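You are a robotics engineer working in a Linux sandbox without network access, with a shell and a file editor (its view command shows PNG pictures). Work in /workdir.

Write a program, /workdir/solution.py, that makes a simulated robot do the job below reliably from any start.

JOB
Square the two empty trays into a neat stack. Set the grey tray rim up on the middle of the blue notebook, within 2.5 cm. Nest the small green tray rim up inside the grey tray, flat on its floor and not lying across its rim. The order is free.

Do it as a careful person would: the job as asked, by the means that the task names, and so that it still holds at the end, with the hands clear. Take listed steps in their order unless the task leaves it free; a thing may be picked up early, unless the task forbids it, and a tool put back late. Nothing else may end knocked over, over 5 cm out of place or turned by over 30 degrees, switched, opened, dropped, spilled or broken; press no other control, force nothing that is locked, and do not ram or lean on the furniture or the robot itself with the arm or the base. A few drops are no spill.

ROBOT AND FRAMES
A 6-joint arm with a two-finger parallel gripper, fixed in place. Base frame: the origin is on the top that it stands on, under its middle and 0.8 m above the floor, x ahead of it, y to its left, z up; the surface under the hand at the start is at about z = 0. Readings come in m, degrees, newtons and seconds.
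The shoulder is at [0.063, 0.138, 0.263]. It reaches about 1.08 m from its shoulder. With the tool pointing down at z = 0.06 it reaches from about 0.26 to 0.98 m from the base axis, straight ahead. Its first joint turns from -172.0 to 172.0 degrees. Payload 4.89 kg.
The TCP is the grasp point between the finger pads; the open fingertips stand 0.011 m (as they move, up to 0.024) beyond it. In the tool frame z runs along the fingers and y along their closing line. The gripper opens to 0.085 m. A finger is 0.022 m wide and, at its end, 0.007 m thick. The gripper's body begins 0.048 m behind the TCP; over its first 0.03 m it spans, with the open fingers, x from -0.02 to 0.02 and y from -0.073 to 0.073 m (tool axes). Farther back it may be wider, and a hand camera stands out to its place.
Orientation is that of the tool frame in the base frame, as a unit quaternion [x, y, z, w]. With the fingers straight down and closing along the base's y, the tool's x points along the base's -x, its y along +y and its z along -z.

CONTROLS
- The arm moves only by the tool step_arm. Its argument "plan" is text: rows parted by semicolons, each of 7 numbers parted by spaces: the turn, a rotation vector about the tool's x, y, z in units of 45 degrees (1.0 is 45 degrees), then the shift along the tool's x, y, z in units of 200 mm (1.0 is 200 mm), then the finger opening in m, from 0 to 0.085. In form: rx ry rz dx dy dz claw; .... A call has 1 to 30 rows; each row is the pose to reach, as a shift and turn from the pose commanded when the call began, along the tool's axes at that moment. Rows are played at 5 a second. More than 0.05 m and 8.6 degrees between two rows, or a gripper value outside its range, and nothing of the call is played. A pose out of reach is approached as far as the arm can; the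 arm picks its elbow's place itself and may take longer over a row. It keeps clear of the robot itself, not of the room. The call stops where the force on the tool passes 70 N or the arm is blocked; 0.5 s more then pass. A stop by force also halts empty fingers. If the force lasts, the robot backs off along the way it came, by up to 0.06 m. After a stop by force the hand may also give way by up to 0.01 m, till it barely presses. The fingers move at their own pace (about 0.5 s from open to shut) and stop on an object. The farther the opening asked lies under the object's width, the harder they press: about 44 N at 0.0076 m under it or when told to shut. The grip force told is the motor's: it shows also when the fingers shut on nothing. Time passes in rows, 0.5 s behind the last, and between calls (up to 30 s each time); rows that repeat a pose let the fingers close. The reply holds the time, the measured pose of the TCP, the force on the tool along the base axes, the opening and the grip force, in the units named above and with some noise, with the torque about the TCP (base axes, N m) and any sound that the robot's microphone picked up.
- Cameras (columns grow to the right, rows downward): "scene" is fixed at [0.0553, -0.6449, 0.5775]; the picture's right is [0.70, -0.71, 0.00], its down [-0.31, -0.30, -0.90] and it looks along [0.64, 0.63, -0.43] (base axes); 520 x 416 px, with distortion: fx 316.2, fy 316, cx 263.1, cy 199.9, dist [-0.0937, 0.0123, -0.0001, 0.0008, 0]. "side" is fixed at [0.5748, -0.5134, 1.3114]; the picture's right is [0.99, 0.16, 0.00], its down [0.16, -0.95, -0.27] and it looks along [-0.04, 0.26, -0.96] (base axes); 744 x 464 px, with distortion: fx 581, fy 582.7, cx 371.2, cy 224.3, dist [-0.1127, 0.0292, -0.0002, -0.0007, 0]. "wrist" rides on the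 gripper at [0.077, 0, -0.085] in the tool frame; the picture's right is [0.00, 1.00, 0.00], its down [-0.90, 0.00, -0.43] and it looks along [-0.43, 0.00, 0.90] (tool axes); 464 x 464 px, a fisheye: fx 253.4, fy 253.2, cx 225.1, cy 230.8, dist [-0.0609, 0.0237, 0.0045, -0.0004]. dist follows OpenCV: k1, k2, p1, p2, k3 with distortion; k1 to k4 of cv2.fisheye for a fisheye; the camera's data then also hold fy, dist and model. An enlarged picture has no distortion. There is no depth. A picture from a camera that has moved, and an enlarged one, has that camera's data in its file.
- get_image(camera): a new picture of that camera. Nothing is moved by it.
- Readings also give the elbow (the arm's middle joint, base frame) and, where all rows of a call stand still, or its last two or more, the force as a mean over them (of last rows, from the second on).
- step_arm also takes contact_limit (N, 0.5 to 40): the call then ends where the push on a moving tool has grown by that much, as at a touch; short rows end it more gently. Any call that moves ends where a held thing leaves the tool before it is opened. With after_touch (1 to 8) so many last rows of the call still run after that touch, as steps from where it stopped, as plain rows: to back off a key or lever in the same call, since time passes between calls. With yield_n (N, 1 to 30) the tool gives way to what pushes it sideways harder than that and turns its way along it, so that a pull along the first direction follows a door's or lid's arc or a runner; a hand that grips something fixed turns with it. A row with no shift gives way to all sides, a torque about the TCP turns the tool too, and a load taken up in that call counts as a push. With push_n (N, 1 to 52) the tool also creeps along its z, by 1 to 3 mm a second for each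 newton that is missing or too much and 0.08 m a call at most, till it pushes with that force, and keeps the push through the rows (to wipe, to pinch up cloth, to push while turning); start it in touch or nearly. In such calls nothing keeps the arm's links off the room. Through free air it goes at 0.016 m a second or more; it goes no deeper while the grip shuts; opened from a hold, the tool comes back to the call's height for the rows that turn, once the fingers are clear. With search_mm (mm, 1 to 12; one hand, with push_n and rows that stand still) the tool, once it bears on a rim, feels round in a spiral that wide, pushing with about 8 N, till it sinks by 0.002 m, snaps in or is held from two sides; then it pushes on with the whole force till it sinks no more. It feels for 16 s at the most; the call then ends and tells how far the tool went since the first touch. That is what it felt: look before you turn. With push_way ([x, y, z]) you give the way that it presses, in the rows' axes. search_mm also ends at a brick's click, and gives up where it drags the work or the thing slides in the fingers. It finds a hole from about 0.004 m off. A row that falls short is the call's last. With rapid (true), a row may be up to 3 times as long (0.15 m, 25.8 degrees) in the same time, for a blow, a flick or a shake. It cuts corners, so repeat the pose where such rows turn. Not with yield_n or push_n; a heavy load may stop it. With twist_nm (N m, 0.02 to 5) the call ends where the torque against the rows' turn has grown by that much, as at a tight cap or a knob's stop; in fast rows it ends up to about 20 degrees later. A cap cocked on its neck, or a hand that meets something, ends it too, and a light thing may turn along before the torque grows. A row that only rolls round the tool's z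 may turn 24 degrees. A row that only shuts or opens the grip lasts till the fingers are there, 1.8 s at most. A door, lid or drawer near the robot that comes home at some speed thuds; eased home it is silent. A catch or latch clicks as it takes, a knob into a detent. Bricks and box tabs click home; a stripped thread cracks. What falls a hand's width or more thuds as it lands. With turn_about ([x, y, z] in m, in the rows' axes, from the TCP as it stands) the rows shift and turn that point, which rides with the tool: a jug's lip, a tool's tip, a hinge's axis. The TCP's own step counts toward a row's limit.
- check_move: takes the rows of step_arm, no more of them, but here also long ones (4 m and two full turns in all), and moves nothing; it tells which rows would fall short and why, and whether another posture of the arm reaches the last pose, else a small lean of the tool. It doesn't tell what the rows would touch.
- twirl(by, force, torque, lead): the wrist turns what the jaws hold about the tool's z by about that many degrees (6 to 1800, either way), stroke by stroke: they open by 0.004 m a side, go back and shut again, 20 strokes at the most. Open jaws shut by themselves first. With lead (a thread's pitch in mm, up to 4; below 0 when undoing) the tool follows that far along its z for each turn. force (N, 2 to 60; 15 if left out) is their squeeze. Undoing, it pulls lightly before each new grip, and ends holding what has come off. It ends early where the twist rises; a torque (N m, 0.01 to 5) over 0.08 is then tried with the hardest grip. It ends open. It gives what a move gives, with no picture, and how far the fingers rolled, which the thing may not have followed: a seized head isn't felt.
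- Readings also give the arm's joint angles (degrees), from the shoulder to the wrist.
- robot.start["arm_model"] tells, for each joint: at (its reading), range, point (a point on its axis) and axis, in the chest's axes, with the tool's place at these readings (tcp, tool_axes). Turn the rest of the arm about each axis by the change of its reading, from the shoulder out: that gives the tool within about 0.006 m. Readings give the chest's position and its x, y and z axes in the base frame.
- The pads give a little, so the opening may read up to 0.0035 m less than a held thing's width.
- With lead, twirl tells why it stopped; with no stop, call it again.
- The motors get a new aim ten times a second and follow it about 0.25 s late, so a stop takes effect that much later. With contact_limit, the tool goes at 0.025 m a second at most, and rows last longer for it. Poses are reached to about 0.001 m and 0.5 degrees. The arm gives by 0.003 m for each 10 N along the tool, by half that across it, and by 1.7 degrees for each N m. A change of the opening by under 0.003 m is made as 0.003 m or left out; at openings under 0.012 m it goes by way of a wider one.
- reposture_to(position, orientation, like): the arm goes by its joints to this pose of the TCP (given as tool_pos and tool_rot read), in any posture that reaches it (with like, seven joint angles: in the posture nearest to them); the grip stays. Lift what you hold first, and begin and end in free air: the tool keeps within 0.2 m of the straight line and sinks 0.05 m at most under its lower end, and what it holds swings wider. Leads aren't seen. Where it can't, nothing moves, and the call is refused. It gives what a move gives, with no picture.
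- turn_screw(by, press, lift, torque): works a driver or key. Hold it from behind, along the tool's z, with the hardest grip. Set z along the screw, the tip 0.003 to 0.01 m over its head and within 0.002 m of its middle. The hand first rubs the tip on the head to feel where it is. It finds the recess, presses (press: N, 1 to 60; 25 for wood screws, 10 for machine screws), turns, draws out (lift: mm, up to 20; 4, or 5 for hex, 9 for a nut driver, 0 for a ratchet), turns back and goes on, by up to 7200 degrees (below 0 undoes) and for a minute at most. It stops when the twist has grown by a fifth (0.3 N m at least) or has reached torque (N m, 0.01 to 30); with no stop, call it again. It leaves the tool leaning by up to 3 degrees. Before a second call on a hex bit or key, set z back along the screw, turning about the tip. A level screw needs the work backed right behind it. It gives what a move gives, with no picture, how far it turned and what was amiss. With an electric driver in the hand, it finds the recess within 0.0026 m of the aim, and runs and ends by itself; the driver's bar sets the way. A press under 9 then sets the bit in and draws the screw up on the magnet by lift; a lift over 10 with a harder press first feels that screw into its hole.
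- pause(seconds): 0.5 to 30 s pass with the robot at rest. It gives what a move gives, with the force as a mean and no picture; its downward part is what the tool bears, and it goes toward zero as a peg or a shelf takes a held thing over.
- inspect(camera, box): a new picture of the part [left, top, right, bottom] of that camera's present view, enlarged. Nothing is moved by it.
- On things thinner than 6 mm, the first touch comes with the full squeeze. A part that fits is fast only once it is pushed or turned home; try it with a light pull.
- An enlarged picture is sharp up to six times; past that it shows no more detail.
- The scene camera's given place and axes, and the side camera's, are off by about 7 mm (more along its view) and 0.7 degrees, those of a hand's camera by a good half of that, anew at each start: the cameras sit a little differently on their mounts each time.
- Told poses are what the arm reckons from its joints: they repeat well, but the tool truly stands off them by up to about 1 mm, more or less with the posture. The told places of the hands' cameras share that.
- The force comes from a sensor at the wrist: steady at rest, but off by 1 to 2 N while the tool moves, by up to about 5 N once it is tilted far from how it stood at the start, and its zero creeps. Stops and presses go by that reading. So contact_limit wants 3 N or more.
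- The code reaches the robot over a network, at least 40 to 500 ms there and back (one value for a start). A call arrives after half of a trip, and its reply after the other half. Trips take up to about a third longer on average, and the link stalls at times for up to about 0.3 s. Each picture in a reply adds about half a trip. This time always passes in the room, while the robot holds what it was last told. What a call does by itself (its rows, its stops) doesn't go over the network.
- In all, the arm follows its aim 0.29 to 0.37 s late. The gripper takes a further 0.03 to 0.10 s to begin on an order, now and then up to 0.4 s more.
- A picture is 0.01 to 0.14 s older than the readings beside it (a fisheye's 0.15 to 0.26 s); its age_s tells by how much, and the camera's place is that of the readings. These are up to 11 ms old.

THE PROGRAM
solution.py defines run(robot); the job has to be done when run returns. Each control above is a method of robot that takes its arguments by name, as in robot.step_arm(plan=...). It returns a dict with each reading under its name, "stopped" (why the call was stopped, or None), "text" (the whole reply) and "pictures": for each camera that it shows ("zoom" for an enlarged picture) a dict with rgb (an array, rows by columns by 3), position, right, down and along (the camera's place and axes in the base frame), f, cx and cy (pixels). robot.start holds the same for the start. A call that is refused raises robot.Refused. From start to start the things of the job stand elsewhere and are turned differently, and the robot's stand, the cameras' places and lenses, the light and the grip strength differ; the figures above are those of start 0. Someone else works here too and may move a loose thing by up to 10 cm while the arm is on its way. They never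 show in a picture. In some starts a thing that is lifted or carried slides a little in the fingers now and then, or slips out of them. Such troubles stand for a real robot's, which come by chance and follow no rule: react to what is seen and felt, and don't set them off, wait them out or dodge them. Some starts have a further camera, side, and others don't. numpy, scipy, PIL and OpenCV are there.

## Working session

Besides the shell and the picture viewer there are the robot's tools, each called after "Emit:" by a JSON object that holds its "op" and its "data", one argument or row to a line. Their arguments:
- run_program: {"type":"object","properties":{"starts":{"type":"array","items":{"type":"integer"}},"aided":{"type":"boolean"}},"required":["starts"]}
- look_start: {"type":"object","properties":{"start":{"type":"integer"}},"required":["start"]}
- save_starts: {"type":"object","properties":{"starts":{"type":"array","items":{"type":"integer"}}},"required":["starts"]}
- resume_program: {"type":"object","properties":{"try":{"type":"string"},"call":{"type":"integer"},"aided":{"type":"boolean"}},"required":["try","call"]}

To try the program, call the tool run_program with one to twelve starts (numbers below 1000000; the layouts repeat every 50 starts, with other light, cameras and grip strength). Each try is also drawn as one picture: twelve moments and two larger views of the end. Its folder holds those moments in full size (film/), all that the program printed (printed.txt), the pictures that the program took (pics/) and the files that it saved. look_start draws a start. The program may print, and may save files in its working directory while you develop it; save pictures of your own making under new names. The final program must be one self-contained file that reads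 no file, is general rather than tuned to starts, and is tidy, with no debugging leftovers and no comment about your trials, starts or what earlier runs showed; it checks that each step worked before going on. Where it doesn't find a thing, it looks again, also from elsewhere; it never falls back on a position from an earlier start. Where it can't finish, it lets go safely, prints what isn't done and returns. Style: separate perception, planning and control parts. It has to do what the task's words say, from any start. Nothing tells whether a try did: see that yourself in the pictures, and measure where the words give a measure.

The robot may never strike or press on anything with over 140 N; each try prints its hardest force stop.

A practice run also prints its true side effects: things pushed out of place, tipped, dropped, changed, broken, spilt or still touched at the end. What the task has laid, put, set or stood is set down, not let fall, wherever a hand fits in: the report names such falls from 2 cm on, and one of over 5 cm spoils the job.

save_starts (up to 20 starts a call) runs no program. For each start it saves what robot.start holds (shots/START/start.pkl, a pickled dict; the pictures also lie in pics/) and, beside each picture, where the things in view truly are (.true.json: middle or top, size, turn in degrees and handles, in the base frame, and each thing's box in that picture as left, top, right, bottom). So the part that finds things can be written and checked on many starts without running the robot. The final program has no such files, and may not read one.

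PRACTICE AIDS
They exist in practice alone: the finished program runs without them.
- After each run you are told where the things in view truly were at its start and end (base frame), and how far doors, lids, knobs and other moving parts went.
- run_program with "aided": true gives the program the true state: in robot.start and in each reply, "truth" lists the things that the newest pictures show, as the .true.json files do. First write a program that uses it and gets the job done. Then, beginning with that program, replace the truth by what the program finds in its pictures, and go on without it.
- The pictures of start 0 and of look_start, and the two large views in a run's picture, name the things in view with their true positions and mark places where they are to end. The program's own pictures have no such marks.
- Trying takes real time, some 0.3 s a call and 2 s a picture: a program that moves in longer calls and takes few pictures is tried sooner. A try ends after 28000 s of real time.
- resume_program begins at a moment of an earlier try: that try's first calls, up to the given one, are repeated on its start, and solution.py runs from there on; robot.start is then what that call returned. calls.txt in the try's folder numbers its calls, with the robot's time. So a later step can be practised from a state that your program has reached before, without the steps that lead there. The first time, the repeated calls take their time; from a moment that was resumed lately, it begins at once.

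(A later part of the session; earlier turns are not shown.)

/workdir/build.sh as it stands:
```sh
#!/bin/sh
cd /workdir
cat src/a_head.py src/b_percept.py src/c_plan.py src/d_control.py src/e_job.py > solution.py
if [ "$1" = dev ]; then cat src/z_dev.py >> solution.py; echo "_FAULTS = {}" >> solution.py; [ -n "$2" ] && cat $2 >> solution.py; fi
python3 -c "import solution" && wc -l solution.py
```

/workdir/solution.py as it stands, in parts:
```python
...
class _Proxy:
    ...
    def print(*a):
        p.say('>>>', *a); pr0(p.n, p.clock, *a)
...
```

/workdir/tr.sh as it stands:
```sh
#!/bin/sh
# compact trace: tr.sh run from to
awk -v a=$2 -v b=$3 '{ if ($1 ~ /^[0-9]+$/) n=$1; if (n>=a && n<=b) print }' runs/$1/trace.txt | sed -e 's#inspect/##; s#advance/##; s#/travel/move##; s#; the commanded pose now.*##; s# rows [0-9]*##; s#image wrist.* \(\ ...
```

```bash
cd /workdir && cat src/c_plan.py src/d_control.py
```

```text
# ------------------------------------------------------------------------------------------------
# Planning
# ------------------------------------------------------------------------------------------------

# The openings of a grip: on the way in, as told, as read with the tray in it, and to let go.
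Grip = namedtuple("Grip", "approach squeeze width release")
GRIPS = {GREEN: Grip(0.018, 0.0, WALL, 0.0125),  # pinched by an end wall
         GREY: Grip(FULL_OPENING, 0.073, GREY.width, FULL_OPENING)}  # clasped by its long walls
# The hand's pose in the tray's frame, then over the tray, at the tray and with the tray seated.
Pick = namedtuple("Pick", "cost grasp approach source seat")
GRIP_HEIGHT = 0.006  # of the fingertips over a tray's underside
GRIP_LEAN = 15.0  # about the closing line, where an upright hand does not reach

WAIST = np.array([0.06, 0.0, 0.0])  # the foot of the first joint's axis
ARM_OFFSET = 0.134  # the arm's plane lies this far to the left of that axis
WRIST_HEIGHT = 0.24  # over the TCP
BODY_ROOM = 0.32  # the radius at which the wrist is well clear of the robot's body
ROLL_LIMIT = 165.0
WORKSPACE_MIDDLE, WORKSPACE_SPAN = (0.5, 0.0, 0.0), 0.4
HAND_BULK = np.array([[x, y, z] for x in np.arange(-0.11, 0.06, 0.015)
                      for y in np.arange(-0.075, 0.08, 0.015)
                      for z in ((-0.02, 0.06) if abs(x) < 0.03 and abs(y) < 0.05 else (0.06,))])

OVERVIEW_HEIGHT = 0.40
SWING_HEIGHT = 0.30
TRAVEL_HEIGHT = 0.16
VIEW_HEIGHTS = {GREEN: 0.072, GREY: 0.085, BOOK: 0.16}
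CARRY_HEIGHT = 0.032  # of a tray's underside over the bench

FINGER_ROOM = 0.003  # how far off its middle the green tray goes into the grey one
CENTRE_TOLERANCE = 0.012


def radius(point):
    return np.hypot(point[0] - WAIST[0], point[1])


def bearing(point):
    return np.degrees(np.arctan2(point[1], point[0] - WAIST[0]))


def neutral_yaw(point):
    """The hand's yaw at a point with the last joint in the middle of its range."""
    return bearing(point) - np.degrees(np.arcsin(min(1.0, ARM_OFFSET / radius(point))))


def roll(hand):
    return wrap(hand.yaw - neutral_yaw(hand.origin))


def wrist(hand):
    """Where the hand would be if it hung upright from its wrist."""
    return hand.apply(WRIST_HEIGHT * UP) - WRIST_HEIGHT * UP


def reach_limits(hand):
    """The least and the greatest radius that the wrist can take at the hand's height."""
    height = hand.origin[2]
    return (np.interp(height, (0.03, 0.1, 0.2), (0.29, 0.272, 0.22)),
            np.interp(height, (0.06, 0.2, 0.4), (0.915, 0.89, 0.78)))


def confine(hand, nearest, farthest):
    """The hand moved in or out until its wrist's radius lies between two limits."""
    point = wrist(hand)
    lack = np.clip(radius(point), nearest, farthest) - radius(point)
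    return hand.shifted(lack * heading(bearing(point)))


def within_reach(hand):
    return confine(hand, *reach_limits(hand))


def awkwardness(hands, overviews):
    """The cost of going through hand poses from the first on: turns, clutter and limits."""
    cost = 0.0
    for before, hand in zip(hands, hands[1:]):
        room = min((radius(wrist(hand)) - np.array(reach_limits(hand))) * [1, -1])
        cost += np.interp(room, (-0.2, 0.0, 0.03), (200.0, 1.5, 0.0))
        cost += abs(roll(hand) - roll(before)) / 360 + (roll(hand) / 360) ** 2
        cost += 100 * (abs(roll(hand)) > ROLL_LIMIT)
        cost += 8 * crowding(overviews, hand.apply(HAND_BULK))
    return cost


def plan_path(start, goal, step):
    """Poses on the way to a goal: straight but for a bend round the robot's body.

    The hand turns the way that the last joint allows.
    """
    turn = roll(goal) - roll(start) + wrap(neutral_yaw(goal.origin) - neutral_yaw(start.origin))
    leans = [(pose.levelled().inverse() @ pose).turn for pose in (start, goal)]
    shift, lean = goal.origin - start.origin, leans[1] - leans[0]
    count = int(max(np.linalg.norm(shift) / step, np.hypot(turn, np.linalg.norm(lean)) / 8)) + 1
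    path = [Pose.level(start.origin + share * shift, start.yaw + share * turn)
            @ Pose.of_vector([0.0, 0.0, 0.0, *(leans[0] + share * lean)])
            for share in np.arange(1, count + 1) / count]
    nearest = min(radius(wrist(start)), radius(wrist(goal)), BODY_ROOM)
    return [confine(pose, nearest, np.inf) for pose in path]


def plan_route(start, goal):
    """Waypoints up, across and down; a long way is gone well above the bench."""
    height = max(start.origin[2], goal.origin[2], TRAVEL_HEIGHT * (apart(start, goal) > 0.18))
    return [within_reach(pose.at_height(height)) for pose in (start, goal)] + [goal]


def plan_carry(start, goal):
    """Waypoints that take a load to a goal, going up first or down last."""
    height = max(start.origin[2], goal.origin[2])
    return [start.at_height(height), goal.at_height(height), goal]


def plan_swing(start, goal, attempt):
    """Waypoints that turn the arm about its first joint until it faces a goal.

    The arm keeps its shape, and so the room that it has over and under it. Later attempts go wider.
    """
    wider = 0.05 * (attempt % 3 > 0) * heading(bearing(start.origin))
    first = start.at_height(max(start.origin[2], SWING_HEIGHT)).shifted(wider)
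    turn = bearing(goal.origin) - bearing(start.origin)
    return [Pose.level(WAIST, angle) @ first.shifted(-WAIST)
            for angle in np.linspace(0.0, turn, int(abs(turn) / 10) + 1)]


def view_pose(place, height, yaw):
    """A hand pose that puts the camera nearly over a place, with the fingers beside it."""
    point = np.array([*place[:2], height + max(place[2], 0.0)]) + 0.06 * heading(yaw)
    return Pose.level(point, yaw)


def plan_overview(place, height, attempt):
    """A view from high over a place, turned another way at each attempt."""
    return view_pose(place, height, bearing(place) + (0, -50, 30)[attempt % 3])


def plan_view(shape, pose, hand, overviews, spent):
    """The handiest close view of a thing, from another side than the spent yaws."""
    views = [view_pose(pose.origin, VIEW_HEIGHTS[shape], hand.yaw + turn)
             for turn in range(0, 360, 30)]
    return min(views, key=lambda view: awkwardness([hand, view], overviews)
               + 3 * any(abs(wrap(view.yaw - yaw)) < 50 for yaw in spent))


def plan_calibration(pose, hand, overviews):
    """Three close views of the grey tray, a quarter turn apart."""
    tours = [[view_pose(pose.origin, VIEW_HEIGHTS[GREY], hand.yaw + middle + turn)
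              for turn in (90, 0, -90)] for middle in range(-120, 121, 20)]
    return min(tours, key=lambda tour: awkwardness([hand, *tour], overviews))


def plan_lookouts(camera):
    """Places to look down on when nothing hints at a thing, on the open side where a camera is."""
    return [WAIST + distance * heading(bearing(camera) / 2) for distance in (0.4, 0.7)]


def grasps(shape):
    """The hand poses, in a tray's frame, at which it may be gripped."""
    end = (GREEN.length - WALL) / 2
    places, yaws = ((-end, end), (-90, 90)) if shape is GREEN else ((0.0, -0.03, 0.03), (0, 180))
    for x, yaw, lean in product(places, yaws, (0.0, -GRIP_LEAN, GRIP_LEAN)):
        height = GRIP_HEIGHT + FINGER_HALF_WIDTH * abs(np.sin(np.radians(lean)))
        tips = Pose.level([x, 0.0, height], yaw) @ Pose.of_vector([0.0, 0.0, 0.0, 0.0, lean, 0.0])
        yield tips @ Pose(fingertip_reach(GRIPS[shape].width) * UP)


def seats(shape, support, grasp):
    """The poses in which a tray, held at a grasp, may end on its support: either way round."""
    if shape is GREY:
        rise, shift = BOOK.height, 0.0
    else:
        rise, shift = FLOOR, -FINGER_ROOM * np.sign(grasp.origin[0])
    return [support @ Pose.level([0.0, 0.0, rise], yaw) @ Pose([shift, 0.0, 0.0]) for yaw in (0, 180)]


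def plan_seat(shape, support, grasp, hand, overviews):
    """The handier of the hand poses that put a held tray in its seat."""
    return min((seat @ grasp for seat in seats(shape, support, grasp)),
               key=lambda goal: awkwardness([hand, goal], overviews))


def finger_clash(hand, opening, grey):
    """The share of the fingertips' outline that would come down on the grey tray's walls."""
    tips = [[x, side * (opening / 2 + y), -fingertip_reach(opening)]
            for x in np.linspace(-FINGER_HALF_WIDTH, FINGER_HALF_WIDTH, 7)
            for y in np.linspace(0.0, 0.008, 5) for side in (-1, 1)]
    x, y, z = grey.inverse().apply(hand.apply(tips)).T
    out = np.maximum(abs(x) - GREY.length / 2, abs(y) - GREY.width / 2)
    return np.mean((out > -WALL - 0.001) & (out < 0.001) & (z < GREY.height + 0.002))


def plan_picks(shape, pose, support, hand, overviews, tried):
    """The ways to take a tray to its support, the best first.

    Upright and balanced grasps are preferred, and hand poses that were tried before lose favour.
    Where the grey tray leaves the outer finger little room, a pinch starts farther inward.
    """
    picks = []
    for grasp, inward in product(grasps(shape), (0.0, 0.005) if shape is GREEN else (0.0,)):
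        source = pose @ grasp.shifted([-inward * np.sign(grasp.origin[0]), 0.0, 0.0])
        seat = plan_seat(shape, support, grasp, source, overviews)
        repeats = sum(apart(source, old) < 0.006 and abs(wrap(source.yaw - old.yaw)) < 20
                      for old in tried)
        cost = awkwardness([hand, source, seat], overviews)
        cost += 1.5 * grasp.tilt / GRIP_LEAN + 0.3 * repeats ** 2
        if shape is GREEN:
            cost += 100 * inward + 100 * finger_clash(source, GRIPS[shape].approach, support)
        else:
            cost += 40 * abs(grasp.origin[0])
        picks.append(Pick(cost, grasp, source @ Pose(0.035 * UP), source, seat))
    return sorted(picks, key=lambda pick: pick.cost)


def plan_errand(hand, pick):
    """All the waypoints of a pick, from where the hand is to the seat."""
    return [*plan_route(hand, pick.approach), pick.source,
            *plan_carry(pick.source, pick.seat.shifted(CARRY_HEIGHT * UP)), pick.seat]


def is_nested(green, grey):
    inside = grey.inverse() @ green
    slack = np.array([GREY.length - GREEN.length, GREY.width - GREEN.width]) / 2
    return (all(abs(inside.origin[:2]) < slack) and inside.origin[2] < FLOOR + 0.004
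            and inside.tilt < 7 and abs(wrap(inside.yaw, 180)) < 5)


def is_centred(grey, book):
    return apart(grey, book) < CENTRE_TOLERANCE and grey.tilt < 4.5


# ------------------------------------------------------------------------------------------------
# Control
# ------------------------------------------------------------------------------------------------

ROWS_PER_CALL = 20
TOUCH_FORCE = 4.0
GUARD_FORCE = 6.0


class Setback(Exception):
    """A step did not work out; the job lets go, looks again and goes on from what it sees."""


class Arm:
    """Moves the hand to poses and keeps track of where it is."""

    def __init__(self, robot):
        self.robot = robot
        self.opening = min(robot.start["width"], FULL_OPENING)
        self.pose = Pose()
        self._note(robot.start, self.pose)

    def move(self, *waypoints, step=0.04, slack=0.01):
        """Go through free air, and end no farther than the slack from the last waypoint."""
        if self._follow(waypoints, step):
            raise Setback("the arm was stopped on its way")
        if np.linalg.norm(self.pose.origin - waypoints[-1].origin) > slack:
            raise Setback("the arm fell short of its goal")

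    def travel(self, goal, slack=0.01):
        self.move(*plan_route(self.pose, goal), slack=slack)

    def creep(self, waypoints):
        """Go slowly through air that may not be free, and a step back if anything is touched."""
        for waypoint in waypoints:
            before = self.pose
            if self._follow([waypoint], 0.005, contact_limit=GUARD_FORCE):
                self.move(before, step=0.01)
                raise Setback("the hand touched something on its way")

    def feel(self, goal):
        """Go slowly toward a goal until something is touched; returns the distance left."""
        self._follow([goal], 0.004, contact_limit=TOUCH_FORCE)
        return np.linalg.norm(self.pose.origin - goal.origin)

    def rise(self, distance):
        self.move(self.pose.shifted(distance * UP), step=0.012)

    def set_opening(self, opening):
        """Open or shut the fingers where the hand stands."""
        if opening != self.opening:
            self.opening = opening
            self._play([self.pose] * 2)

    def can_follow(self, waypoints):
        """Whether the arm would reach all of the way through the waypoints."""
        legs = [plan_path(start, goal, 0.025)
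                for start, goal in zip([self.pose, *waypoints], waypoints)]
        stride = sum(map(len, legs)) // ROWS_PER_CALL + 1
        poses = [pose for leg in legs for pose in leg[(len(leg) - 1) % stride::stride]]
        return "would fall short" not in self.robot.check_move(plan=self._rows(poses))

    def holds(self, grip):
        return abs(self.width - grip.width) < max(0.002, 0.05 * grip.width)

    def _follow(self, waypoints, step, **limits):
        """Play the path through the waypoints; returns whether the robot stopped it."""
        path = [self.pose]
        for waypoint in waypoints:
            path += plan_path(path[-1], waypoint, step)
        path = path[1:] + path[-1:]
        return any(self._play(path[first:first + ROWS_PER_CALL], **limits)
                   for first in range(0, len(path), ROWS_PER_CALL))

    def _play(self, poses, **limits):
        reply = self.robot.step_arm(plan=self._rows(poses), **limits)
        self._note(reply, poses[-1])
        return bool(reply["stopped"])

    def _rows(self, poses):
        rows = []
        for pose in poses:
            change = self.pose.inverse() @ pose
            row = [*HAND_TO_TOOL @ change.turn / 45, *HAND_TO_TOOL @ change.origin / 0.2]
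            rows.append(" ".join(f"{value:.5f}" for value in (*row, self.opening)))
        return ";".join(rows)

    def _note(self, reading, aim):
        """Take in a reading. The aim's axes are finer than those read, so they stand if they agree."""
        axes = Rotation.from_quat(reading["tool_rot"]).as_matrix() @ HAND_TO_TOOL
        read = Pose(reading["tool_pos"], axes)
        reached = np.linalg.norm((aim.inverse() @ read).turn) < 1.0
        self.pose = Pose(read.origin, aim.axes) if reached else read
        self.width = reading["width"]


class Eyes:
    """Moves the hand camera to find and measure the things, and remembers where they were."""

    def __init__(self, robot, arm):
        self.robot, self.arm = robot, arm
        self.mount = Pose()
        self.calibrated = False
        self.attempt = 0
        self.known = {}
        self.overviews = []

    def look(self):
        picture = self.robot.get_image(camera="wrist")["pictures"]["wrist"]
        return View(picture, self.mount, self.arm.pose, self.arm.width)

    def look_from(self, hand):
        self.arm.travel(within_reach(hand), slack=0.05)
        return self.look()

    def locate(self, shape):
        """The thing's exact pose: it is looked for where it was, then farther afield."""
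        if shape in self.known and self._measure(shape):
            return self.known[shape]
        for _ in self._spot(shape):
            if self._measure(shape):
                return self.known[shape]
        raise Setback(f"the {shape.name} is not found")

    def calibrate(self):
        """Find how the hand camera sits on its mount, from views of the trays on several sides."""
        for shape in (GREEN, GREY):
            if not any(self._spot(shape)):
                raise Setback(f"the {shape.name} is not found")
        above = plan_overview(self.known[GREY].origin, OVERVIEW_HEIGHT / 2, self.attempt)
        views = [self.look_from(above)]
        self.overviews += views
        if self.update(views[0], GREY) <= FAIR_SUPPORT:
            raise Setback("the grey tray is not where it was")
        guesses = {GREY: (self.known[GREY].levelled().at_height(0.0), FLAT)}
        if (self.update(views[0], GREEN) > FAIR_SUPPORT
                and apart(self.known[GREEN], self.known[GREY]) < 0.05):
            guesses[GREEN] = (self.known[GREEN].levelled(), FREE)
        tour = plan_calibration(guesses[GREY][0], self.arm.pose, self.overviews)
        views += [self.look_from(hand) for hand in tour]
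        mount, agreement = calibrate(views, guesses)
        if agreement <= FAIR_SUPPORT:
            raise Setback("the views of the trays do not agree")
        self.mount, self.calibrated = mount, True

    def update(self, view, shape):
        """Look for a thing in a picture and note its pose; returns the sighting's support."""
        seen = recognise(view, shape, self.known[shape])
        if seen.support > FAIR_SUPPORT:
            self.known[shape] = seen.pose
        return seen.support

    def _measure(self, shape):
        """Measure a thing from close above, following it if it has moved; returns if it showed."""
        spent = []
        for _ in range(4):
            expected = self.known[shape]
            hand = plan_view(shape, expected, self.arm.pose, self.overviews, spent)
            support = self.update(self.look_from(hand), shape)
            if support <= FAIR_SUPPORT and spent:
                return False
            if apart(self.known[shape], expected) < 0.025:
                if support > (FAIR_SUPPORT if spent else GOOD_SUPPORT):
                    return True
                spent.append(self.arm.pose.yaw)
        return False

    def _spot(self, shape):
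        """Look down from high over one place after another, pausing whenever the thing shows."""
        for place in self._likely_places(shape):
            goal = plan_overview(place, OVERVIEW_HEIGHT, self.attempt)
            if not self.overviews:
                self.arm.creep(plan_swing(self.arm.pose, goal, self.attempt))
            view = self.look_from(goal)
            self.overviews = [*self.overviews[-5:], view]
            seen = recognise(view, shape, Pose([*place[:2], 0.0]), span=0.25)
            if seen.support > FAIR_SUPPORT:
                self.known[shape] = seen.pose.levelled()
                yield seen

    def _likely_places(self, shape):
        """Where a thing or its fellow was, then what the cameras hint at as the arm moves about."""
        for other in (shape,) if shape is BOOK else (shape, GREEN if shape is GREY else GREY):
            if other in self.known:
                yield self.known[other].origin
        yield from self._hints(shape)
        for place in plan_lookouts(self.robot.start["pictures"]["scene"]["position"]):
            yield place
            yield from self._hints(shape)

    def _hints(self, shape):
        """Where the fixed cameras show a thing's colour; grey is too common to tell from afar."""
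        for name in ("scene", "side"):
            if shape is not GREY and name in self.robot.start["pictures"]:
                view = View(self.robot.get_image(camera=name)["pictures"][name])
                found = search(view, shape, WORKSPACE_MIDDLE, WORKSPACE_SPAN)
                if found:
                    yield found.origin
```

```bash
cd /workdir && cat src/e_job.py; cat src/z_dev.py
```

```text
# ------------------------------------------------------------------------------------------------
# The job
# ------------------------------------------------------------------------------------------------

ROUNDS = 20
SUPPORTS = {GREEN: GREY, GREY: BOOK}

# A tray in the fingers: the hand's pose in the tray's frame, and the hand's pose as it took hold.
Load = namedtuple("Load", "shape grasp source")


class Job:
    """Looks at how things stand, takes the next step, and backs out of a step that fails."""

    def __init__(self, robot):
        self.arm = Arm(robot)
        self.eyes = Eyes(robot, self.arm)
        self.load = None
        self.tried = []
        self.nested = self.centred = False

    def inspect(self):
        """Measure how much of the job is done; returns whether all of it is."""
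        self.nested = self.centred = False
        self.arm.set_opening(GRIPS[GREEN].approach)
        if not self.eyes.calibrated:
            self.eyes.calibrate()
        self.nested = is_nested(self.eyes.locate(GREEN), self.eyes.locate(GREY))
        if self.nested:
            self.centred = is_centred(self.eyes.known[GREY], self.eyes.locate(BOOK))
        return self.nested and self.centred

    def advance(self):
        if self.nested:
            self.pick(GREY)
            self.stand_on_notebook()
        else:
            self.pick(GREEN)
            self.nest()
        self.release()

    def pick(self, shape):
        """Grip a tray and lift it just clear."""
        arm, eyes, grip = self.arm, self.eyes, GRIPS[shape]
        pose, support = eyes.known[shape], eyes.known[SUPPORTS[shape]]
        picks = plan_picks(shape, pose, support, arm.pose, eyes.overviews, self.tried)
        pick = next((pick for pick in picks if arm.can_follow(plan_errand(arm.pose, pick))), picks[0])
        self.tried.append(pick.source)
        arm.travel(pick.approach)
        arm.set_opening(grip.approach)
        if not still_there(eyes.look(), shape, pose):
            raise Setback(f"the {shape.name} is not where it was")
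        if arm.feel(pick.source) > 0.004:
            raise Setback(f"the fingers do not come down round the {shape.name}")
        self.load = Load(shape, pick.grasp, arm.pose)
        arm.set_opening(grip.squeeze)
        self.look_past_load()
        arm.rise(max(CARRY_HEIGHT - pose.origin[2], 0.016))

    def nest(self):
        """Measure the grey tray, line the green one up over it and lower it to the floor."""
        for attempt, nudge in enumerate((0.0, 0.0, 0.0015, -0.0015)):
            self.view_support(ahead=0.08)
            grey = self.eyes.known[GREY]
            self.hover(self.seat(), GREY.height - FLOOR + 0.008)
            view = self.look_past_load()
            if attempt == 0 and not still_there(view, GREY, grey):
                continue
            if self.lower(self.seat().shifted(nudge * grey.axes[:, 1])):
                return
        raise Setback("the green tray does not go into the grey tray")

    def stand_on_notebook(self):
        for _ in range(2):
            self.view_support(ahead=0.0)
            if self.lower(self.seat()):
                return
        raise Setback("the grey tray does not come down on the notebook")

    def view_support(self, ahead):
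        """Carry the load over its support, the hand so far ahead of its middle, and measure that."""
        shape = SUPPORTS[self.load.shape]
        for _ in range(4):
            expected, seat = self.eyes.known[shape], self.seat()
            place = expected.origin + ahead * heading(seat.yaw)
            self.hover(within_reach(Pose([*place[:2], seat.origin[2]], seat.axes)), self.clearance())
            if self.eyes.update(self.look_past_load(), shape) <= FAIR_SUPPORT:
                break
            if apart(self.eyes.known[shape], expected) < 0.015:
                return
        raise Setback(f"the {shape.name} is not where it was")

    def clearance(self):
        """How far over its seat the load is carried."""
        return CARRY_HEIGHT - (FLOOR if self.load.shape is GREEN else BOOK.height)

    def seat(self):
        shape, grasp, _ = self.load
        support = self.eyes.known[SUPPORTS[shape]]
        return plan_seat(shape, support, grasp, self.arm.pose, self.eyes.overviews)

    def hover(self, goal, height):
        """Carry the load to a height over a goal."""
        self.arm.move(*plan_carry(self.arm.pose, goal.shifted(height * UP)), step=0.025)

    def lower(self, seat):
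        """Lower the load until it touches; returns whether that is in its seat."""
        self.arm.move(seat.at_height(self.arm.pose.origin[2]), step=0.01)
        self.arm.feel(seat.shifted(-0.005 * UP))
        self.check_grip()
        return self.arm.pose.origin[2] < seat.origin[2] + 0.004

    def check_grip(self):
        if not self.arm.holds(GRIPS[self.load.shape]):
            raise Setback(f"the {self.load.shape.name} is not in the fingers")

    def look_past_load(self):
        """Take a picture, see in it how the load sits in the fingers, and blank the load out."""
        self.check_grip()
        view, hand = self.eyes.look(), self.arm.pose
        shape, grasp, _ = self.load
        seen = fit(view, shape, hand @ grasp.inverse(), GRIPPED, pivot=hand)
        if seen.support > FAIR_SUPPORT:
            self.load = self.load._replace(grasp=seen.pose.inverse() @ hand)
        elif shape is GREEN:
            raise Setback("the green tray sits badly in the fingers")
        view.hide((hand @ self.load.grasp.inverse()).apply(box(shape)))
        return view

    def release(self):
        """Open the fingers, draw them out and note where the load was left."""
        shape, grasp, _ = self.load
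        self.arm.set_opening(GRIPS[shape].release)
        self.load = None
        self.eyes.known[shape] = self.arm.pose @ grasp.inverse()
        if shape is GREY:
            self.eyes.known[GREEN] = self.eyes.known[GREY] @ Pose(FLOOR * UP)
        self.arm.rise(0.04)

    def back_out(self):
        """After a setback, set any load down where it came from and draw the hand clear."""
        arm = self.arm
        self.eyes.attempt += 1
        if self.load is None:
            if arm.pose.origin[2] < TRAVEL_HEIGHT:
                arm.rise(0.03)
            return
        grip, source = GRIPS[self.load.shape], self.load.source
        if arm.holds(grip) and apart(arm.pose, source) > 0.005:
            with suppress(Setback):
                self.hover(source, max(arm.pose.origin[2] - source.origin[2], 0.02))
        if arm.holds(grip):
            arm.feel(arm.pose.at_height(self.load.grasp.origin[2] - 0.005))
        self.release()

    def withdraw(self):
        self.arm.move(self.arm.pose.at_height(max(self.arm.pose.origin[2], TRAVEL_HEIGHT)))


def run(robot):
    job = Job(robot)
    troubles = (Setback, robot.Refused)
    for rounds_left in reversed(range(ROUNDS)):
        try:
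            if job.inspect() or not rounds_left:
                break
            job.advance()
        except troubles as trouble:
            print(f"Setback: {trouble}.")
            with suppress(*troubles):
                job.back_out()
    with suppress(*troubles):
        job.withdraw()
    if job.nested and job.centred:
        print("Done: the trays are nested and stand on the middle of the notebook.")
    if not job.nested:
        print("Not done: the green tray is not seen flat inside the grey tray.")
    if not job.centred:
        print("Not done: the grey tray is not seen on the middle of the notebook.")


# ---- development wrapper (not part of the final program) ----
import pickle as _pk, sys as _sys
_run = run; _grasps = grasps
_STARTS = {(0.6006, 0.1203): 0, (0.4329, -0.0867): 1, (0.5191, 0.0335): 2, (0.6298, -0.083): 3, (0.5847, 0.0799): 4, (0.515, -0.0063): 5, (0.5986, 0.1086): 6, (0.4929, 0.0125): 7, (0.4233, -0.3441): 8, (0.5619, -0.1675): 9, (0.1401, -0.4458): 10, (0.4984, -0.2284): 11, (0.3851, -0.2881): 12, (0.4988, -0.3901): 13, (0.5411, -0.1271): 14, (0.4564, -0.4459): 15, (0.5849, -0.0514): 16, (0.2373, -0.5743): 17, (0.5569, -0.0327): 18, (0.5088, -0.3042): 19, (0.5723, -0.1085): 20, (0.507, -0.1748): 21, (0.3978, -0.1824): 22, (0.576, 0.1198): 23, (0.5482, 0.1318): 24, (0.3364, -0.3279): 25, (0.5077, -0.1511): 26, (0.5227, 0.1854): 27, (0.2315, -0.5851): 28, (0.4639, -0.116): 29}
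#FAULTS
_N = {'green pass tray': GREEN, 'grey cell tray': GREY, 'notebook': BOOK}
class _Proxy:
    def __init__(s, r):
        s.r = r; s.start = r.start; s.Refused = r.Refused; s.log = []; s.T = {}; s.lines = []; s.n = 0; s.clock = 0
        s.upd(r.start)
    def say(s, *a): s.lines.append(' '.join(str(x) for x in a))
    def upd(s, r):
        for t in r.get('truth') or []:
            if t['name'] in _N:
                sh = _N[t['name']]; old = s.T.get(sh)
                if old is None or np.linalg.norm(np.subtract(old['centre'], t['centre'])) > 0.0015 or abs(old['yaw'] - t['yaw']) > 1 or old['tilt'] != t['tilt']:
                    s.say('      truth', sh.name, t['centre'], t['yaw'], t['tilt'])
                s.T[sh] = t
    def stack(s):
        f = _sys._getframe(2); out = []
        while f:
            if f.f_code.co_name == 'run': break
            if not f.f_code.co_name.startswith(('<', '_play', '_follow')): out.append(f.f_code.co_name)
            f = f.f_back
        return '/'.join(out[::-1])
    def step_arm(s, **k):
        r = s.r.step_arm(**k); s.n += 1; s.clock = r['clock']
        yaw = Pose(axes=Rotation.from_quat(r['tool_rot']).as_matrix() @ HAND_TO_TOOL)
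        s.say(s.n, r['clock'], s.stack(), 'rows', k['plan'].count(';') + 1, r['tool_pos'], 'yaw %.1f tilt %.1f' % (yaw.yaw, yaw.tilt), 'j6', r['joint angles'][-1], 'F', r['wrist_force'], 'w', r['width'], r['grasp_force'], r['stopped'] or '', r.get('sound') or '')
        s.upd(r); return r
    def check_move(s, **k):
        r = s.r.check_move(**k); s.n += 1; s.say(s.n, 'check', k['plan'].count(';') + 1, r['text'][:150]); return r
    def get_image(s, **k):
        r = s.r.get_image(**k); s.n += 1; s.say(s.n, 'image', k['camera'], s.stack(), '#%d' % len(s.log)); s.upd(r)
        j = s.job
        s.log.append(dict(tag=s.stack(), cam=k['camera'], pic=r['pictures'][k['camera']], hand=(j.arm.pose.origin, j.arm.pose.axes), width=j.arm.width,
                          mount=(j.eyes.mount.origin, j.eyes.mount.axes), truth={sh.name: t for sh, t in s.T.items()},
                          known={sh.name: (p.origin, p.axes) for sh, p in j.eyes.known.items()},
                          load=j.load and (j.load.shape.name, j.load.grasp.origin, j.load.grasp.axes)))
        return r
def run(robot):
    global recognise, fit, calibrate, print, Job
    p = _Proxy(robot); rec0, fit0, cal0, pr0, Job0 = recognise, fit, calibrate, print, Job
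    def err(sh, s):
        o = '%s %s yaw %.1f tilt %.1f s%.2f n%d' % (sh.name, (s.pose.origin * 1000).round(1), s.pose.yaw, s.pose.tilt, s.support, s.agreeing)
        t = p.T.get(sh)
        if t:
            tp = Pose.level(t['centre'], t['yaw'] + (90 if sh is BOOK else 0)); d = tp.inverse() @ s.pose @ Pose(UP * sh.height / 2)
            o += '  ERR %s %.1f' % ((d.origin * 1000).round(1), wrap(d.yaw, 180))
        return o
    def recognise(v, sh, *a, **k):
        s = rec0(v, sh, *a, **k); p.say('    seen', err(sh, s)); return s
    def fit(v, sh, g, d, pivot=None, **k):
        s = fit0(v, sh, g, d, pivot, **k)
        if pivot:
            h = pivot.inverse() @ s.pose; p.say('    held', err(sh, s), 'in hand', (h.origin * 1000).round(1), 'tilt %.1f' % h.tilt)
        return s
    def calibrate(*a):
        m, s = cal0(*a); p.say('    mount', (m.origin * 1000).round(1), m.turn.round(2), round(s, 2)); return m, s
    def print(*a):
        p.say('>>>', *a); pr0(p.n, p.clock, *a)
    class Job(Job0):
        def __init__(s, r):
            super().__init__(r); p.job = s
            k = min(_STARTS, key=lambda q: np.linalg.norm(np.subtract(q, r.start['tool_pos'][:2])))
            s.faults = list(_FAULTS.get(_STARTS[k], ())); s.cache = {}
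        def fault(s, where):
            if not s.faults or s.faults[0][0] != where: return
            _, kind, *a = s.faults.pop(0); p.say('!!! fault', where, kind, a); arm = s.arm
            if kind == 'fake':
                for sh in a[0]: s.eyes.known[sh] = s.eyes.known[sh].shifted([a[1], a[2], 0])
            if kind == 'force':
                global grasps
                grasps = lambda sh: [g for g in _grasps(sh) if g.tilt > 5 and abs(g.origin[0]) > 0.02]
            if kind == 'put':
                sh = s.load.shape; g = s.load.grasp
                goal = min((Pose.level([a[0], a[1], 0], a[2] + k) @ g for k in (0, 180)), key=lambda q: awkwardness([arm.pose, q], []))
                s.hover(goal, 0.032); arm.feel(goal.shifted(-0.003 * UP))
                arm.set_opening(0.085 if sh is GREY else 0.022); arm.rise(0.04); arm.set_opening(GRIPS[sh].squeeze)
            if kind == 'drop':
                sh = s.load.shape; seat = s.seat(); g = s.load.grasp
                s.hover(seat @ g.inverse() @ Pose.level([a[0], a[1], 0], a[2]) @ g, a[3])
                arm.set_opening(0.085 if sh is GREY else 0.022); arm.rise(0.012); arm.set_opening(GRIPS[sh].squeeze)
        def pick(s, sh):
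            s.fault('pick ' + sh.name[:4]); super().pick(sh)
        def nest(s):
            s.fault('nest'); super().nest()
        def stand_on_notebook(s):
            s.fault('stand'); super().stand_on_notebook()
    try:
        _run(p)
    finally:
        recognise, fit, calibrate, print, Job = rec0, fit0, cal0, pr0, Job0
        open('trace.txt', 'w').write('\n'.join(p.lines) + '\n'); _pk.dump(p.log, open('log.pkl', 'wb'))
```

```bash
cd /workdir && cat f1.py; ./tr.sh 017_start3 22 52 230
```

```text
_FAULTS = {3: [('nest','put',0.215,-0.25,10), ('stand','put',0.24,-0.235,30)],
           2: [('nest','put',0.215,-0.19,130), ('stand','put',0.24,-0.235,30)],
           6: [('nest','put',0.255,-0.125,10)],
           }
22 50.9 locate/_measure/look_from [0.3557, -0.2292, 0.0848] yaw -12.7 tilt 0.2 j6 -46.1 F [0.4, 0.3, 0.3] w 0.018 0.1  
23 pic #8
    seen grey tray [ 2.999e+02 -2.202e+02  1.000e-01] yaw 70.2 tilt 0.0 s1.00 n46  ERR [-0.2  0.1  0.1] 0.2
24 check 22 every row is in reach
25 56.3 pick/pick [0.3524, -0.203, 0.081] yaw 100.4 tilt 0.1 j6 -157.2 F [-0.1, -0.2, 0.3] w 0.018 0.1  
26 pic #9
27 59.4 pick/pick/feel [0.3527, -0.203, 0.0458] yaw 100.4 tilt 0.1 j6 -157.2 F [0.0, -0.1, 0.6] w 0.018 0.0  
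28 60.8 pick/pick/set_opening [0.3526, -0.203, 0.0458] yaw 100.4 tilt 0.3 j6 -157.2 F [-0.1, -0.2, 1.2] w 0.0029 32.7  
29 pic #10
    held green tray [ 304.7 -212.1   16.1] yaw 10.3 tilt 0.9 s1.00 n46  ERR [-0.3  0.1  0.1] 0.3 in hand [ -0.4  48.8 -29.7] tilt 0.9
30 62.5 pick/pick/rise/move [0.3526, -0.2029, 0.0619] yaw 100.4 tilt 0.2 j6 -157.2 F [-0.1, 0.1, -1.2] w 0.0029 32.4  
      truth green tray [0.305, -0.212, 0.039] 10.0 0
!!! fault nest put [0.215, -0.25, 10]
31 67.3 nest/fault/hover/move [0.1993, -0.2489, 0.0614] yaw -48.7 tilt 0.6 j6 -40.6 F [0.5, -0.2, -0.5] w 0.0032 32.9  
      truth green tray [0.236, -0.218, 0.033] -139.0 2
32 68.7 nest/fault/hover/move [0.1675, -0.2584, 0.0621] yaw -79.6 tilt 1.0 j6 -16.8 F [0.1, -0.2, 0.1] w 0.0 30.5 stopped in row 5: the held thing left the tool; the commanded pose is now the measured one 
      truth green tray [0.23, -0.226, 0.018] -152.0 11
>>> Setback: the arm was stopped on its way.
33 70.1 back_out/release/set_opening [0.1676, -0.2584, 0.0621] yaw -79.6 tilt 1.0 j6 -16.8 F [0.3, -0.2, 0.0] w 0.013 0.0  
34 71.9 back_out/release/rise/move [0.1674, -0.2581, 0.1016] yaw -79.6 tilt 1.0 j6 -16.7 F [0.0, 0.1, -0.3] w 0.013 0.1  
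35 73.2 set_opening [0.1674, -0.2581, 0.1015] yaw -79.6 tilt 1.0 j6 -16.7 F [-0.3, 0.0, -0.2] w 0.018 0.1  
36 75.1 locate/_measure/look_from [0.2267, -0.3086, 0.1049] yaw -79.6 tilt 0.2 j6 -4.6 F [-0.4, 0.2, 0.1] w 0.018 0.0  
37 pic #11
    seen green tray [ 231.3 -227.1   11. ] yaw 28.0 tilt 11.1 s0.97 n76  ERR [ 0.2  0.6 -0.2] 0.0
38 78.0 locate/_measure/look_from [0.2104, -0.2837, 0.0832] yaw -109.6 tilt 0.1 j6 23.0 F [0.1, 0.0, 0.7] w 0.018 0.1  
39 pic #12
    seen green tray [ 231.4 -226.7   11.4] yaw 28.1 tilt 11.2 s1.00 n78  ERR [0.  0.3 0.2] 0.1
40 81.2 locate/_measure/look_from [0.31, -0.2782, 0.0851] yaw -79.6 tilt 0.3 j6 10.6 F [-0.5, -0.1, 0.2] w 0.018 0.0  
41 pic #13
    seen grey tray [ 2.999e+02 -2.204e+02 -1.000e-01] yaw 70.1 tilt 0.0 s1.00 n62  ERR [-0.4 -0.  -0.1] 0.1
42 check 18 every row is in reach
43 84.1 pick/pick [0.2681, -0.2142, 0.0846] yaw -60.4 tilt 10.2 j6 -17.1 F [1.0, -0.2, -0.1] w 0.018 0.1  
44 pic #14
45 87.2 pick/pick/feel [0.2704, -0.207, 0.0499] yaw -60.4 tilt 10.2 j6 -16.3 F [0.8, -0.3, 0.5] w 0.018 0.1  
46 88.6 pick/pick/set_opening [0.2703, -0.207, 0.05] yaw -60.4 tilt 10.2 j6 -16.3 F [0.2, -0.3, 0.7] w 0.0029 33.4  
47 pic #15
    held green tray [ 231.2 -227.5   11.6] yaw 28.4 tilt 11.1 s1.00 n48  ERR [0.1 0.  0.4] -0.6 in hand [  3.5 -48.9 -32. ] tilt 14.9
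48 90.4 pick/pick/rise/move [0.2704, -0.2065, 0.0709] yaw -60.4 tilt 10.2 j6 -16.3 F [0.6, -0.1, -0.3] w 0.0 30.8 stopped in row 3: the held thing left the tool; the commanded pose is now the measured one 
      truth green tray [0.232, -0.223, 0.018] -150.0 11
>>> Setback: the arm was stopped on its way.
49 91.8 back_out/release/set_opening [0.2705, -0.2066, 0.0708] yaw -60.4 tilt 10.2 j6 -16.3 F [0.7, -0.3, -0.5] w 0.013 0.0  
50 93.6 back_out/release/rise/move [0.2703, -0.2067, 0.1109] yaw -60.4 tilt 10.2 j6 -16.3 F [0.6, -0.2, -0.6] w 0.013 0.1  
51 95.0 set_opening [0.2703, -0.2067, 0.1109] yaw -60.4 tilt 10.2 j6 -16.3 F [0.3, 0.0, -0.6] w 0.018 0.1  
52 98.0 locate/_measure/look_from [0.2015, -0.2795, 0.1049] yaw -120.1 tilt 0.3 j6 31.4 F [0.4, -0.2, 0.5] w 0.018 0.2  
```

```bash
cd /workdir && ./tr.sh 017_start6 20 75 220
```

```text
20 49.7 calibrate/look_from [0.3484, -0.1915, 0.0849] yaw 26.7 tilt 0.2 j6 -82.9 F [0.9, 0.1, 0.4] w 0.0182 0.0  
21 pic #4
22 53.8 calibrate/look_from [0.3215, -0.2721, 0.0849] yaw -63.3 tilt 0.1 j6 -3.6 F [0.4, 0.2, 0.8] w 0.0182 0.0  
23 pic #5
24 57.9 calibrate/look_from [0.2414, -0.245, 0.0849] yaw -153.3 tilt 0.0 j6 73.8 F [0.2, -0.1, -0.1] w 0.0182 0.1  
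25 pic #6
    mount [0.3 2.5 3.8] [-0.15  0.3   0.16] 0.97
26 60.6 locate/_measure/look_from [0.2467, -0.2374, 0.0874] yaw -153.3 tilt 0.0 j6 75.2 F [-0.3, -0.2, 0.2] w 0.0182 0.1  
27 pic #7
    seen green tray [ 304.8 -211.3   15.8] yaw 10.0 tilt 0.0 s1.00 n78  ERR [-0.3 -0.3 -0.2] 0.0
28 63.0 locate/_measure/look_from [0.2414, -0.2451, 0.0874] yaw -153.3 tilt 0.0 j6 73.8 F [0.6, 0.4, 0.4] w 0.0182 0.0  
29 pic #8
    seen grey tray [ 2.998e+02 -2.202e+02  1.000e-01] yaw 70.0 tilt 0.0 s1.00 n45  ERR [-0.2  0.2  0.1] 0.0
30 check 23 would fall short: row 9, 10, 11, 12, 13, 14, 15, 16, 17, 18, 19 (row 9: joint 6 at its end (1 is at the shoulder); short by 0.004 m and 92.0 degrees; 
31 check 19 every row is in reach
32 67.7 pick/pick [0.3524, -0.2031, 0.0809] yaw -80.0 tilt 0.3 j6 23.1 F [-0.1, -0.2, -0.1] w 0.0182 0.1  
33 pic #9
34 70.8 pick/pick/feel [0.3524, -0.2027, 0.0454] yaw -80.0 tilt 0.3 j6 23.1 F [0.5, -0.3, 0.8] w 0.0182 0.0  
35 72.3 pick/pick/set_opening [0.3524, -0.2027, 0.0454] yaw -80.0 tilt 0.3 j6 23.1 F [0.6, -0.5, 0.7] w 0.0029 19.4  
36 pic #10
    held green tray [ 304.5 -211.3   15.8] yaw 10.1 tilt 0.4 s1.00 n47  ERR [-0.6 -0.2 -0.2] 0.1 in hand [  0.1 -48.7 -29.6] tilt 0.4
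37 74.0 pick/pick/rise/move [0.3524, -0.2026, 0.0619] yaw -80.0 tilt 0.3 j6 23.1 F [0.5, -0.5, -1.2] w 0.0029 19.4  
      truth green tray [0.305, -0.211, 0.039] 10.0 0
!!! fault nest put [0.255, -0.125, 10]
38 75.9 nest/fault/hover/move [0.3066, -0.1223, 0.0619] yaw -80.0 tilt 0.3 j6 24.6 F [0.7, 0.3, -0.5] w 0.0029 19.3  
      truth green tray [0.259, -0.131, 0.039] 10.0 0
39 76.9 nest/fault/feel [0.3067, -0.1222, 0.0617] yaw -80.0 tilt 0.3 j6 24.6 F [0.6, 0.2, -0.4] w 0.0029 19.1  
40 78.4 nest/fault/set_opening [0.3067, -0.1222, 0.0617] yaw -80.0 tilt 0.3 j6 24.6 F [0.4, 0.3, 0.3] w 0.0221 0.1  
      truth green tray [0.257, -0.128, 0.017] 9.0 16
41 80.2 nest/fault/rise/move [0.3065, -0.1218, 0.1016] yaw -80.0 tilt 0.3 j6 24.6 F [0.2, 0.1, 0.1] w 0.0221 0.0  
42 81.7 nest/fault/set_opening [0.3065, -0.1218, 0.1016] yaw -80.0 tilt 0.3 j6 24.6 F [0.1, 0.1, 0.0] w 0.0 19.9  
43 86.4 nest/nest/view_support/hover/move [0.248, -0.221, 0.0618] yaw 159.9 tilt 0.7 j6 122.7 F [0.4, -0.1, 0.6] w 0.0 19.0  
>>> Setback: the green tray is not in the fingers.
44 87.8 back_out/release/set_opening [0.248, -0.221, 0.0617] yaw 159.9 tilt 0.7 j6 122.7 F [0.4, -0.1, 0.5] w 0.0128 0.1  
45 89.7 back_out/release/rise/move [0.2479, -0.2206, 0.1017] yaw 159.9 tilt 0.7 j6 122.7 F [0.4, -0.4, 0.2] w 0.0128 0.1  
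46 91.2 set_opening [0.2479, -0.2207, 0.1016] yaw 159.9 tilt 0.7 j6 122.7 F [0.4, -0.5, 0.4] w 0.0179 0.1  
47 95.8 locate/_measure/look_from [0.2754, -0.2348, 0.1038] yaw -79.9 tilt 0.1 j6 7.6 F [-0.1, 0.3, 0.2] w 0.0179 0.0  
48 pic #11
    seen green tray [ 256.7 -130.    10.3] yaw 9.2 tilt 18.4 s0.97 n76  ERR [-0.6  0.2 -0.1] 0.2
49 98.9 locate/_measure/look_from [0.2953, -0.1755, 0.0829] yaw -50.1 tilt 0.2 j6 -13.9 F [0.5, -0.3, 1.0] w 0.0179 0.1  
50 pic #12
    seen green tray [ 256.8 -129.3   10.1] yaw 9.6 tilt 16.9 s1.00 n78  ERR [-0.4  0.8 -0.2] 0.6
51 101.7 locate/_measure/look_from [0.3386, -0.2668, 0.0848] yaw -50.1 tilt 0.2 j6 -14.1 F [0.7, 0.2, 0.3] w 0.0179 0.1  
52 pic #13
    seen grey tray [ 299.5 -220.2    0.3] yaw 70.1 tilt 0.0 s1.00 n74  ERR [-0.3  0.4  0.3] 0.1
53 check 13 would fall short: row 5, 6, 7 (row 5: the arm would meet the robot's body; short by 0.008 m and 0.0 degrees; another posture of the arm reaches the la
54 check 21 would fall short: row 7, 8, 9, 10, 11, 13, 14, 15, 16, 17, 18, 19, 20, 21 (row 7: the arm would meet the robot's body; short by 0.008 m and 0.0 degree
55 check 13 would fall short: row 5, 6, 7, 8 (row 5: the arm would meet the robot's body; short by 0.011 m and 0.0 degrees; another posture of the arm reaches the
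56 check 21 would fall short: row 7, 8, 9, 10, 11, 12, 13, 14, 15, 16, 17, 18, 19, 20, 21 (row 7: the arm would meet the robot's body; short by 0.011 m and 0.0 de
57 check 19 would fall short: row 8, 9, 10, 11, 12, 13, 14 (row 8: the arm would meet the robot's body; short by 0.003 m and 3.0 degrees; another posture of the a
58 check 18 would fall short: row 5, 6, 7, 8, 9, 10 (row 5: the arm would meet the robot's body; short by 0.021 m and 5.0 degrees; another posture of the arm reac
59 check 19 would fall short: row 8, 9, 10, 11, 12, 13, 14 (row 8: the arm would meet the robot's body; short by 0.003 m and 3.0 degrees; another posture of the a
60 check 19 would fall short: row 5, 6, 7, 8, 9, 10, 11, 12 (row 5: the arm would meet the robot's body; short by 0.021 m and 5.0 degrees; another posture of the 
61 check 21 would fall short: row 9, 10, 11, 12, 13, 14, 15, 16 (row 9: the arm would meet the robot's body; short by 0.011 m and 10.0 degrees; another posture of
62 check 20 would fall short: row 5, 6, 7, 8, 9, 10, 11, 12, 13, 14 (row 5: the arm would meet the robot's body; short by 0.025 m and 6.0 degrees; another posture
63 check 21 would fall short: row 9, 10, 11, 12, 13, 14, 15, 16 (row 9: the arm would meet the robot's body; short by 0.011 m and 10.0 degrees; another posture of
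64 check 20 would fall short: row 5, 6, 7, 8, 9, 10, 11, 12, 13, 14 (row 5: the arm would meet the robot's body; short by 0.025 m and 6.0 degrees; another posture
65 check 15 would fall short: row 6, 7, 8, 9, 10, 11 (row 6: the arm would meet the robot's body; short by 0.034 m and 0.0 degrees; another posture of the arm rea
66 check 15 would fall short: row 6, 7, 8, 9, 10, 11 (row 6: the arm would meet the robot's body; short by 0.034 m and 0.0 degrees; another posture of the arm rea
67 check 16 would fall short: row 5, 6, 7, 8, 9, 10, 11, 12, 13, 14, 15, 16 (row 5: the arm would meet the robot's body; short by 0.009 m and 3.0 degrees; another
68 check 16 would fall short: row 5, 6, 7, 8, 9, 10, 11, 12, 13, 14, 15, 16 (row 5: the arm would meet the robot's body; short by 0.009 m and 3.0 degrees; another
69 check 17 would fall short: row 4, 5, 6, 7, 8, 9, 10, 11, 12, 13 (row 4: the arm would meet the robot's body; short by 0.004 m and 1.0 degrees; another posture 
70 check 17 would fall short: row 4, 5, 6, 7, 8, 9, 10, 11, 12, 13 (row 4: the arm would meet the robot's body; short by 0.004 m and 1.0 degrees; another posture 
71 check 21 would fall short: row 9, 10, 11, 12, 13, 14, 15, 16, 17, 18, 19, 20, 21 (row 9: the arm would meet the robot's body; short by 0.006 m and 23.0 degrees
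72 check 21 would fall short: row 9, 10, 11, 12, 13, 14, 15, 16, 17, 18, 19, 20, 21 (row 9: the arm would meet the robot's body; short by 0.007 m and 27.0 degrees
73 check 21 would fall short: row 5, 6, 12, 13, 14, 15, 16, 17, 18, 19 (row 5: the arm would meet the robot's body; short by 0.003 m and 4.0 degrees; another post
74 check 21 would fall short: row 5, 6, 12, 13, 14, 15, 16, 17, 18, 19 (row 5: the arm would meet the robot's body; short by 0.003 m and 4.0 degrees; another post
75 check 23 would fall short: row 5, 6, 11, 12, 13, 14, 15, 16, 17, 18, 19 (row 5: the arm would meet the robot's body; short by 0.013 m and 11.0 degrees; another
```

```bash
cd /workdir && ls shots | wc -l && ls shots/0 shots/0/pics && python3 - <<'E'
import json,glob
f=sorted(glob.glob('shots/0/**/*.true.json',recursive=True))
print(f)
print(open(f[0]).read()[:1500])
E
cat lib.py | head -40; ./build.sh; awk 'length>100 {print FILENAME": "FNR": "length}' solution.py; python3 -m pyflakes solution.py 2>&1 | head
```

```text
50
shots/0:
pics
start.pkl

shots/0/pics:
000_scene.json
000_scene.png
000_scene.true.json
000_side.json
000_side.png
000_side.true.json
000_wrist.json
000_wrist.png
000_wrist.true.json
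['shots/0/pics/000_scene.true.json', 'shots/0/pics/000_side.true.json', 'shots/0/pics/000_wrist.true.json']
{"time_s": 0.0, "things": [{"name": "grey cell tray", "centre": [0.4, -0.22, 0.008], "size": [0.13, 0.08, 0.016], "yaw": 70.0, "tilt": 0, "foot_top_z": [0.0, 0.016], "box": [216, 289, 266, 337]}, {"name": "notebook", "centre": [0.806, -0.235, 0.007], "size": [0.155, 0.21, 0.013], "yaw": 75.0, "tilt": 0, "foot_top_z": [0.0, 0.013], "box": [299, 223, 379, 268]}, {"name": "green pass tray", "centre": [0.405, -0.211, 0.023], "size": [0.1, 0.07, 0.014], "yaw": 10.0, "tilt": 0, "foot_top_z": [0.016, 0.03], "box": [215, 283, 262, 322]}, {"name": "soldering iron", "centre": [0.541, -0.023, 0.139], "size": [0.024, 0.024, 0.208], "yaw": 94.0, "tilt": 34, "foot_top_z": [0.047, 0.232], "box": [211, 191, 245, 230]}, {"name": "helping hands bar", "centre": [0.652, 0.056, 0.067], "handles": [[0.675, 0.065, 0.065]], "moves": "turns", "axis": [0.0, 0.0, 1.0], "pivot": [0.65, 0.062, 0.065], "now": 0.0, "shut_open": [0.0, 35.0], "box": [226, 203, 256, 221]}, {"name": "extractor arm", "centre": [0.364, 0.226, 0.257], "handles": [[0.344, 0.229, 0.281]], "moves": "turns", "axis": [0.0, 0.0, -1.0], "pivot": [0.3, 0.42, 0.15], "now": 0.0, "shut_open": [0.0, 40.0], "box": [78, 151, 214, 208]}, {"name": "alligator clip", "centre": [0.599, 0.021, 0.055], "moves": "turns", "axis": [-0.04, 0.98, 0.17], "pivot": [0.597, 0.049, 0.061], "now": -0.0, "shut_open": [0.0, 90.0]}, {"name": "alligator clip lever", "centre": [0.599, 0.007, 0.058], "handles": [[0.599, 0.018, 0.063]], "moves": "turns", "axis": [-1.0
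import numpy as np, cv2, json, pickle
def project(p, P):
    P=np.asarray(P,float)
    A=np.array([p['right'],p['down'],p['along']],float)
    c=(P-np.asarray(p['position']))@A.T
    x,y,z=c[...,0],c[...,1],c[...,2]
    m=p.get('model')
    if m=='fisheye':
        r=np.hypot(x,y); th=np.arctan2(r,z); k=p['dist']
        t2=th*th
        d=th*(1+t2*(k[0]+t2*(k[1]+t2*(k[2]+t2*k[3]))))/np.maximum(r,1e-9)
        u,v=x*d,y*d
    else:
        u,v=x/z,y/z
        if m=='radial':
            k1,k2,p1,p2,k3=p['dist']; r2=u*u+v*v
            s=1+r2*(k1+r2*(k2+r2*k3))
            u,v=u*s+2*p1*u*v+p2*(r2+2*u*u), v*s+p1*(r2+2*v*v)+2*p2*u*v
    return np.stack([p['f']*u+p['cx'],p.get('fy',p['f'])*v+p['cy']],-1)
def load(path):
    p=json.load(open(path.replace('.png','.json'))); p['rgb']=cv2.imread(path)[...,::-1].copy(); return p
def rect(p,c,yaw,z,hx,hy,res):
    xs=np.arange(-hx,hx+1e-9,res); ys=np.arange(-hy,hy+1e-9,res)
    X,Y=np.meshgrid(xs,-ys); a=np.radians(yaw)
    P=np.stack([c[0]+X*np.cos(a)-Y*np.sin(a),c[1]+X*np.sin(a)+Y*np.cos(a),np.full_like(X,z)],-1)
    uv=project(p,P).astype(np.float32)
    return cv2.remap(p['rgb'],uv[...,0],uv[...,1],cv2.INTER_CUBIC)
1048 solution.py
solution.py: 262: 101
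solution.py: 360: 101
solution.py: 613: 102
solution.py: 759: 103
solution.py: 916: 102
solution.py: 950: 101
solution.py: 955: 101
python3.13: No module named pyflakes
```

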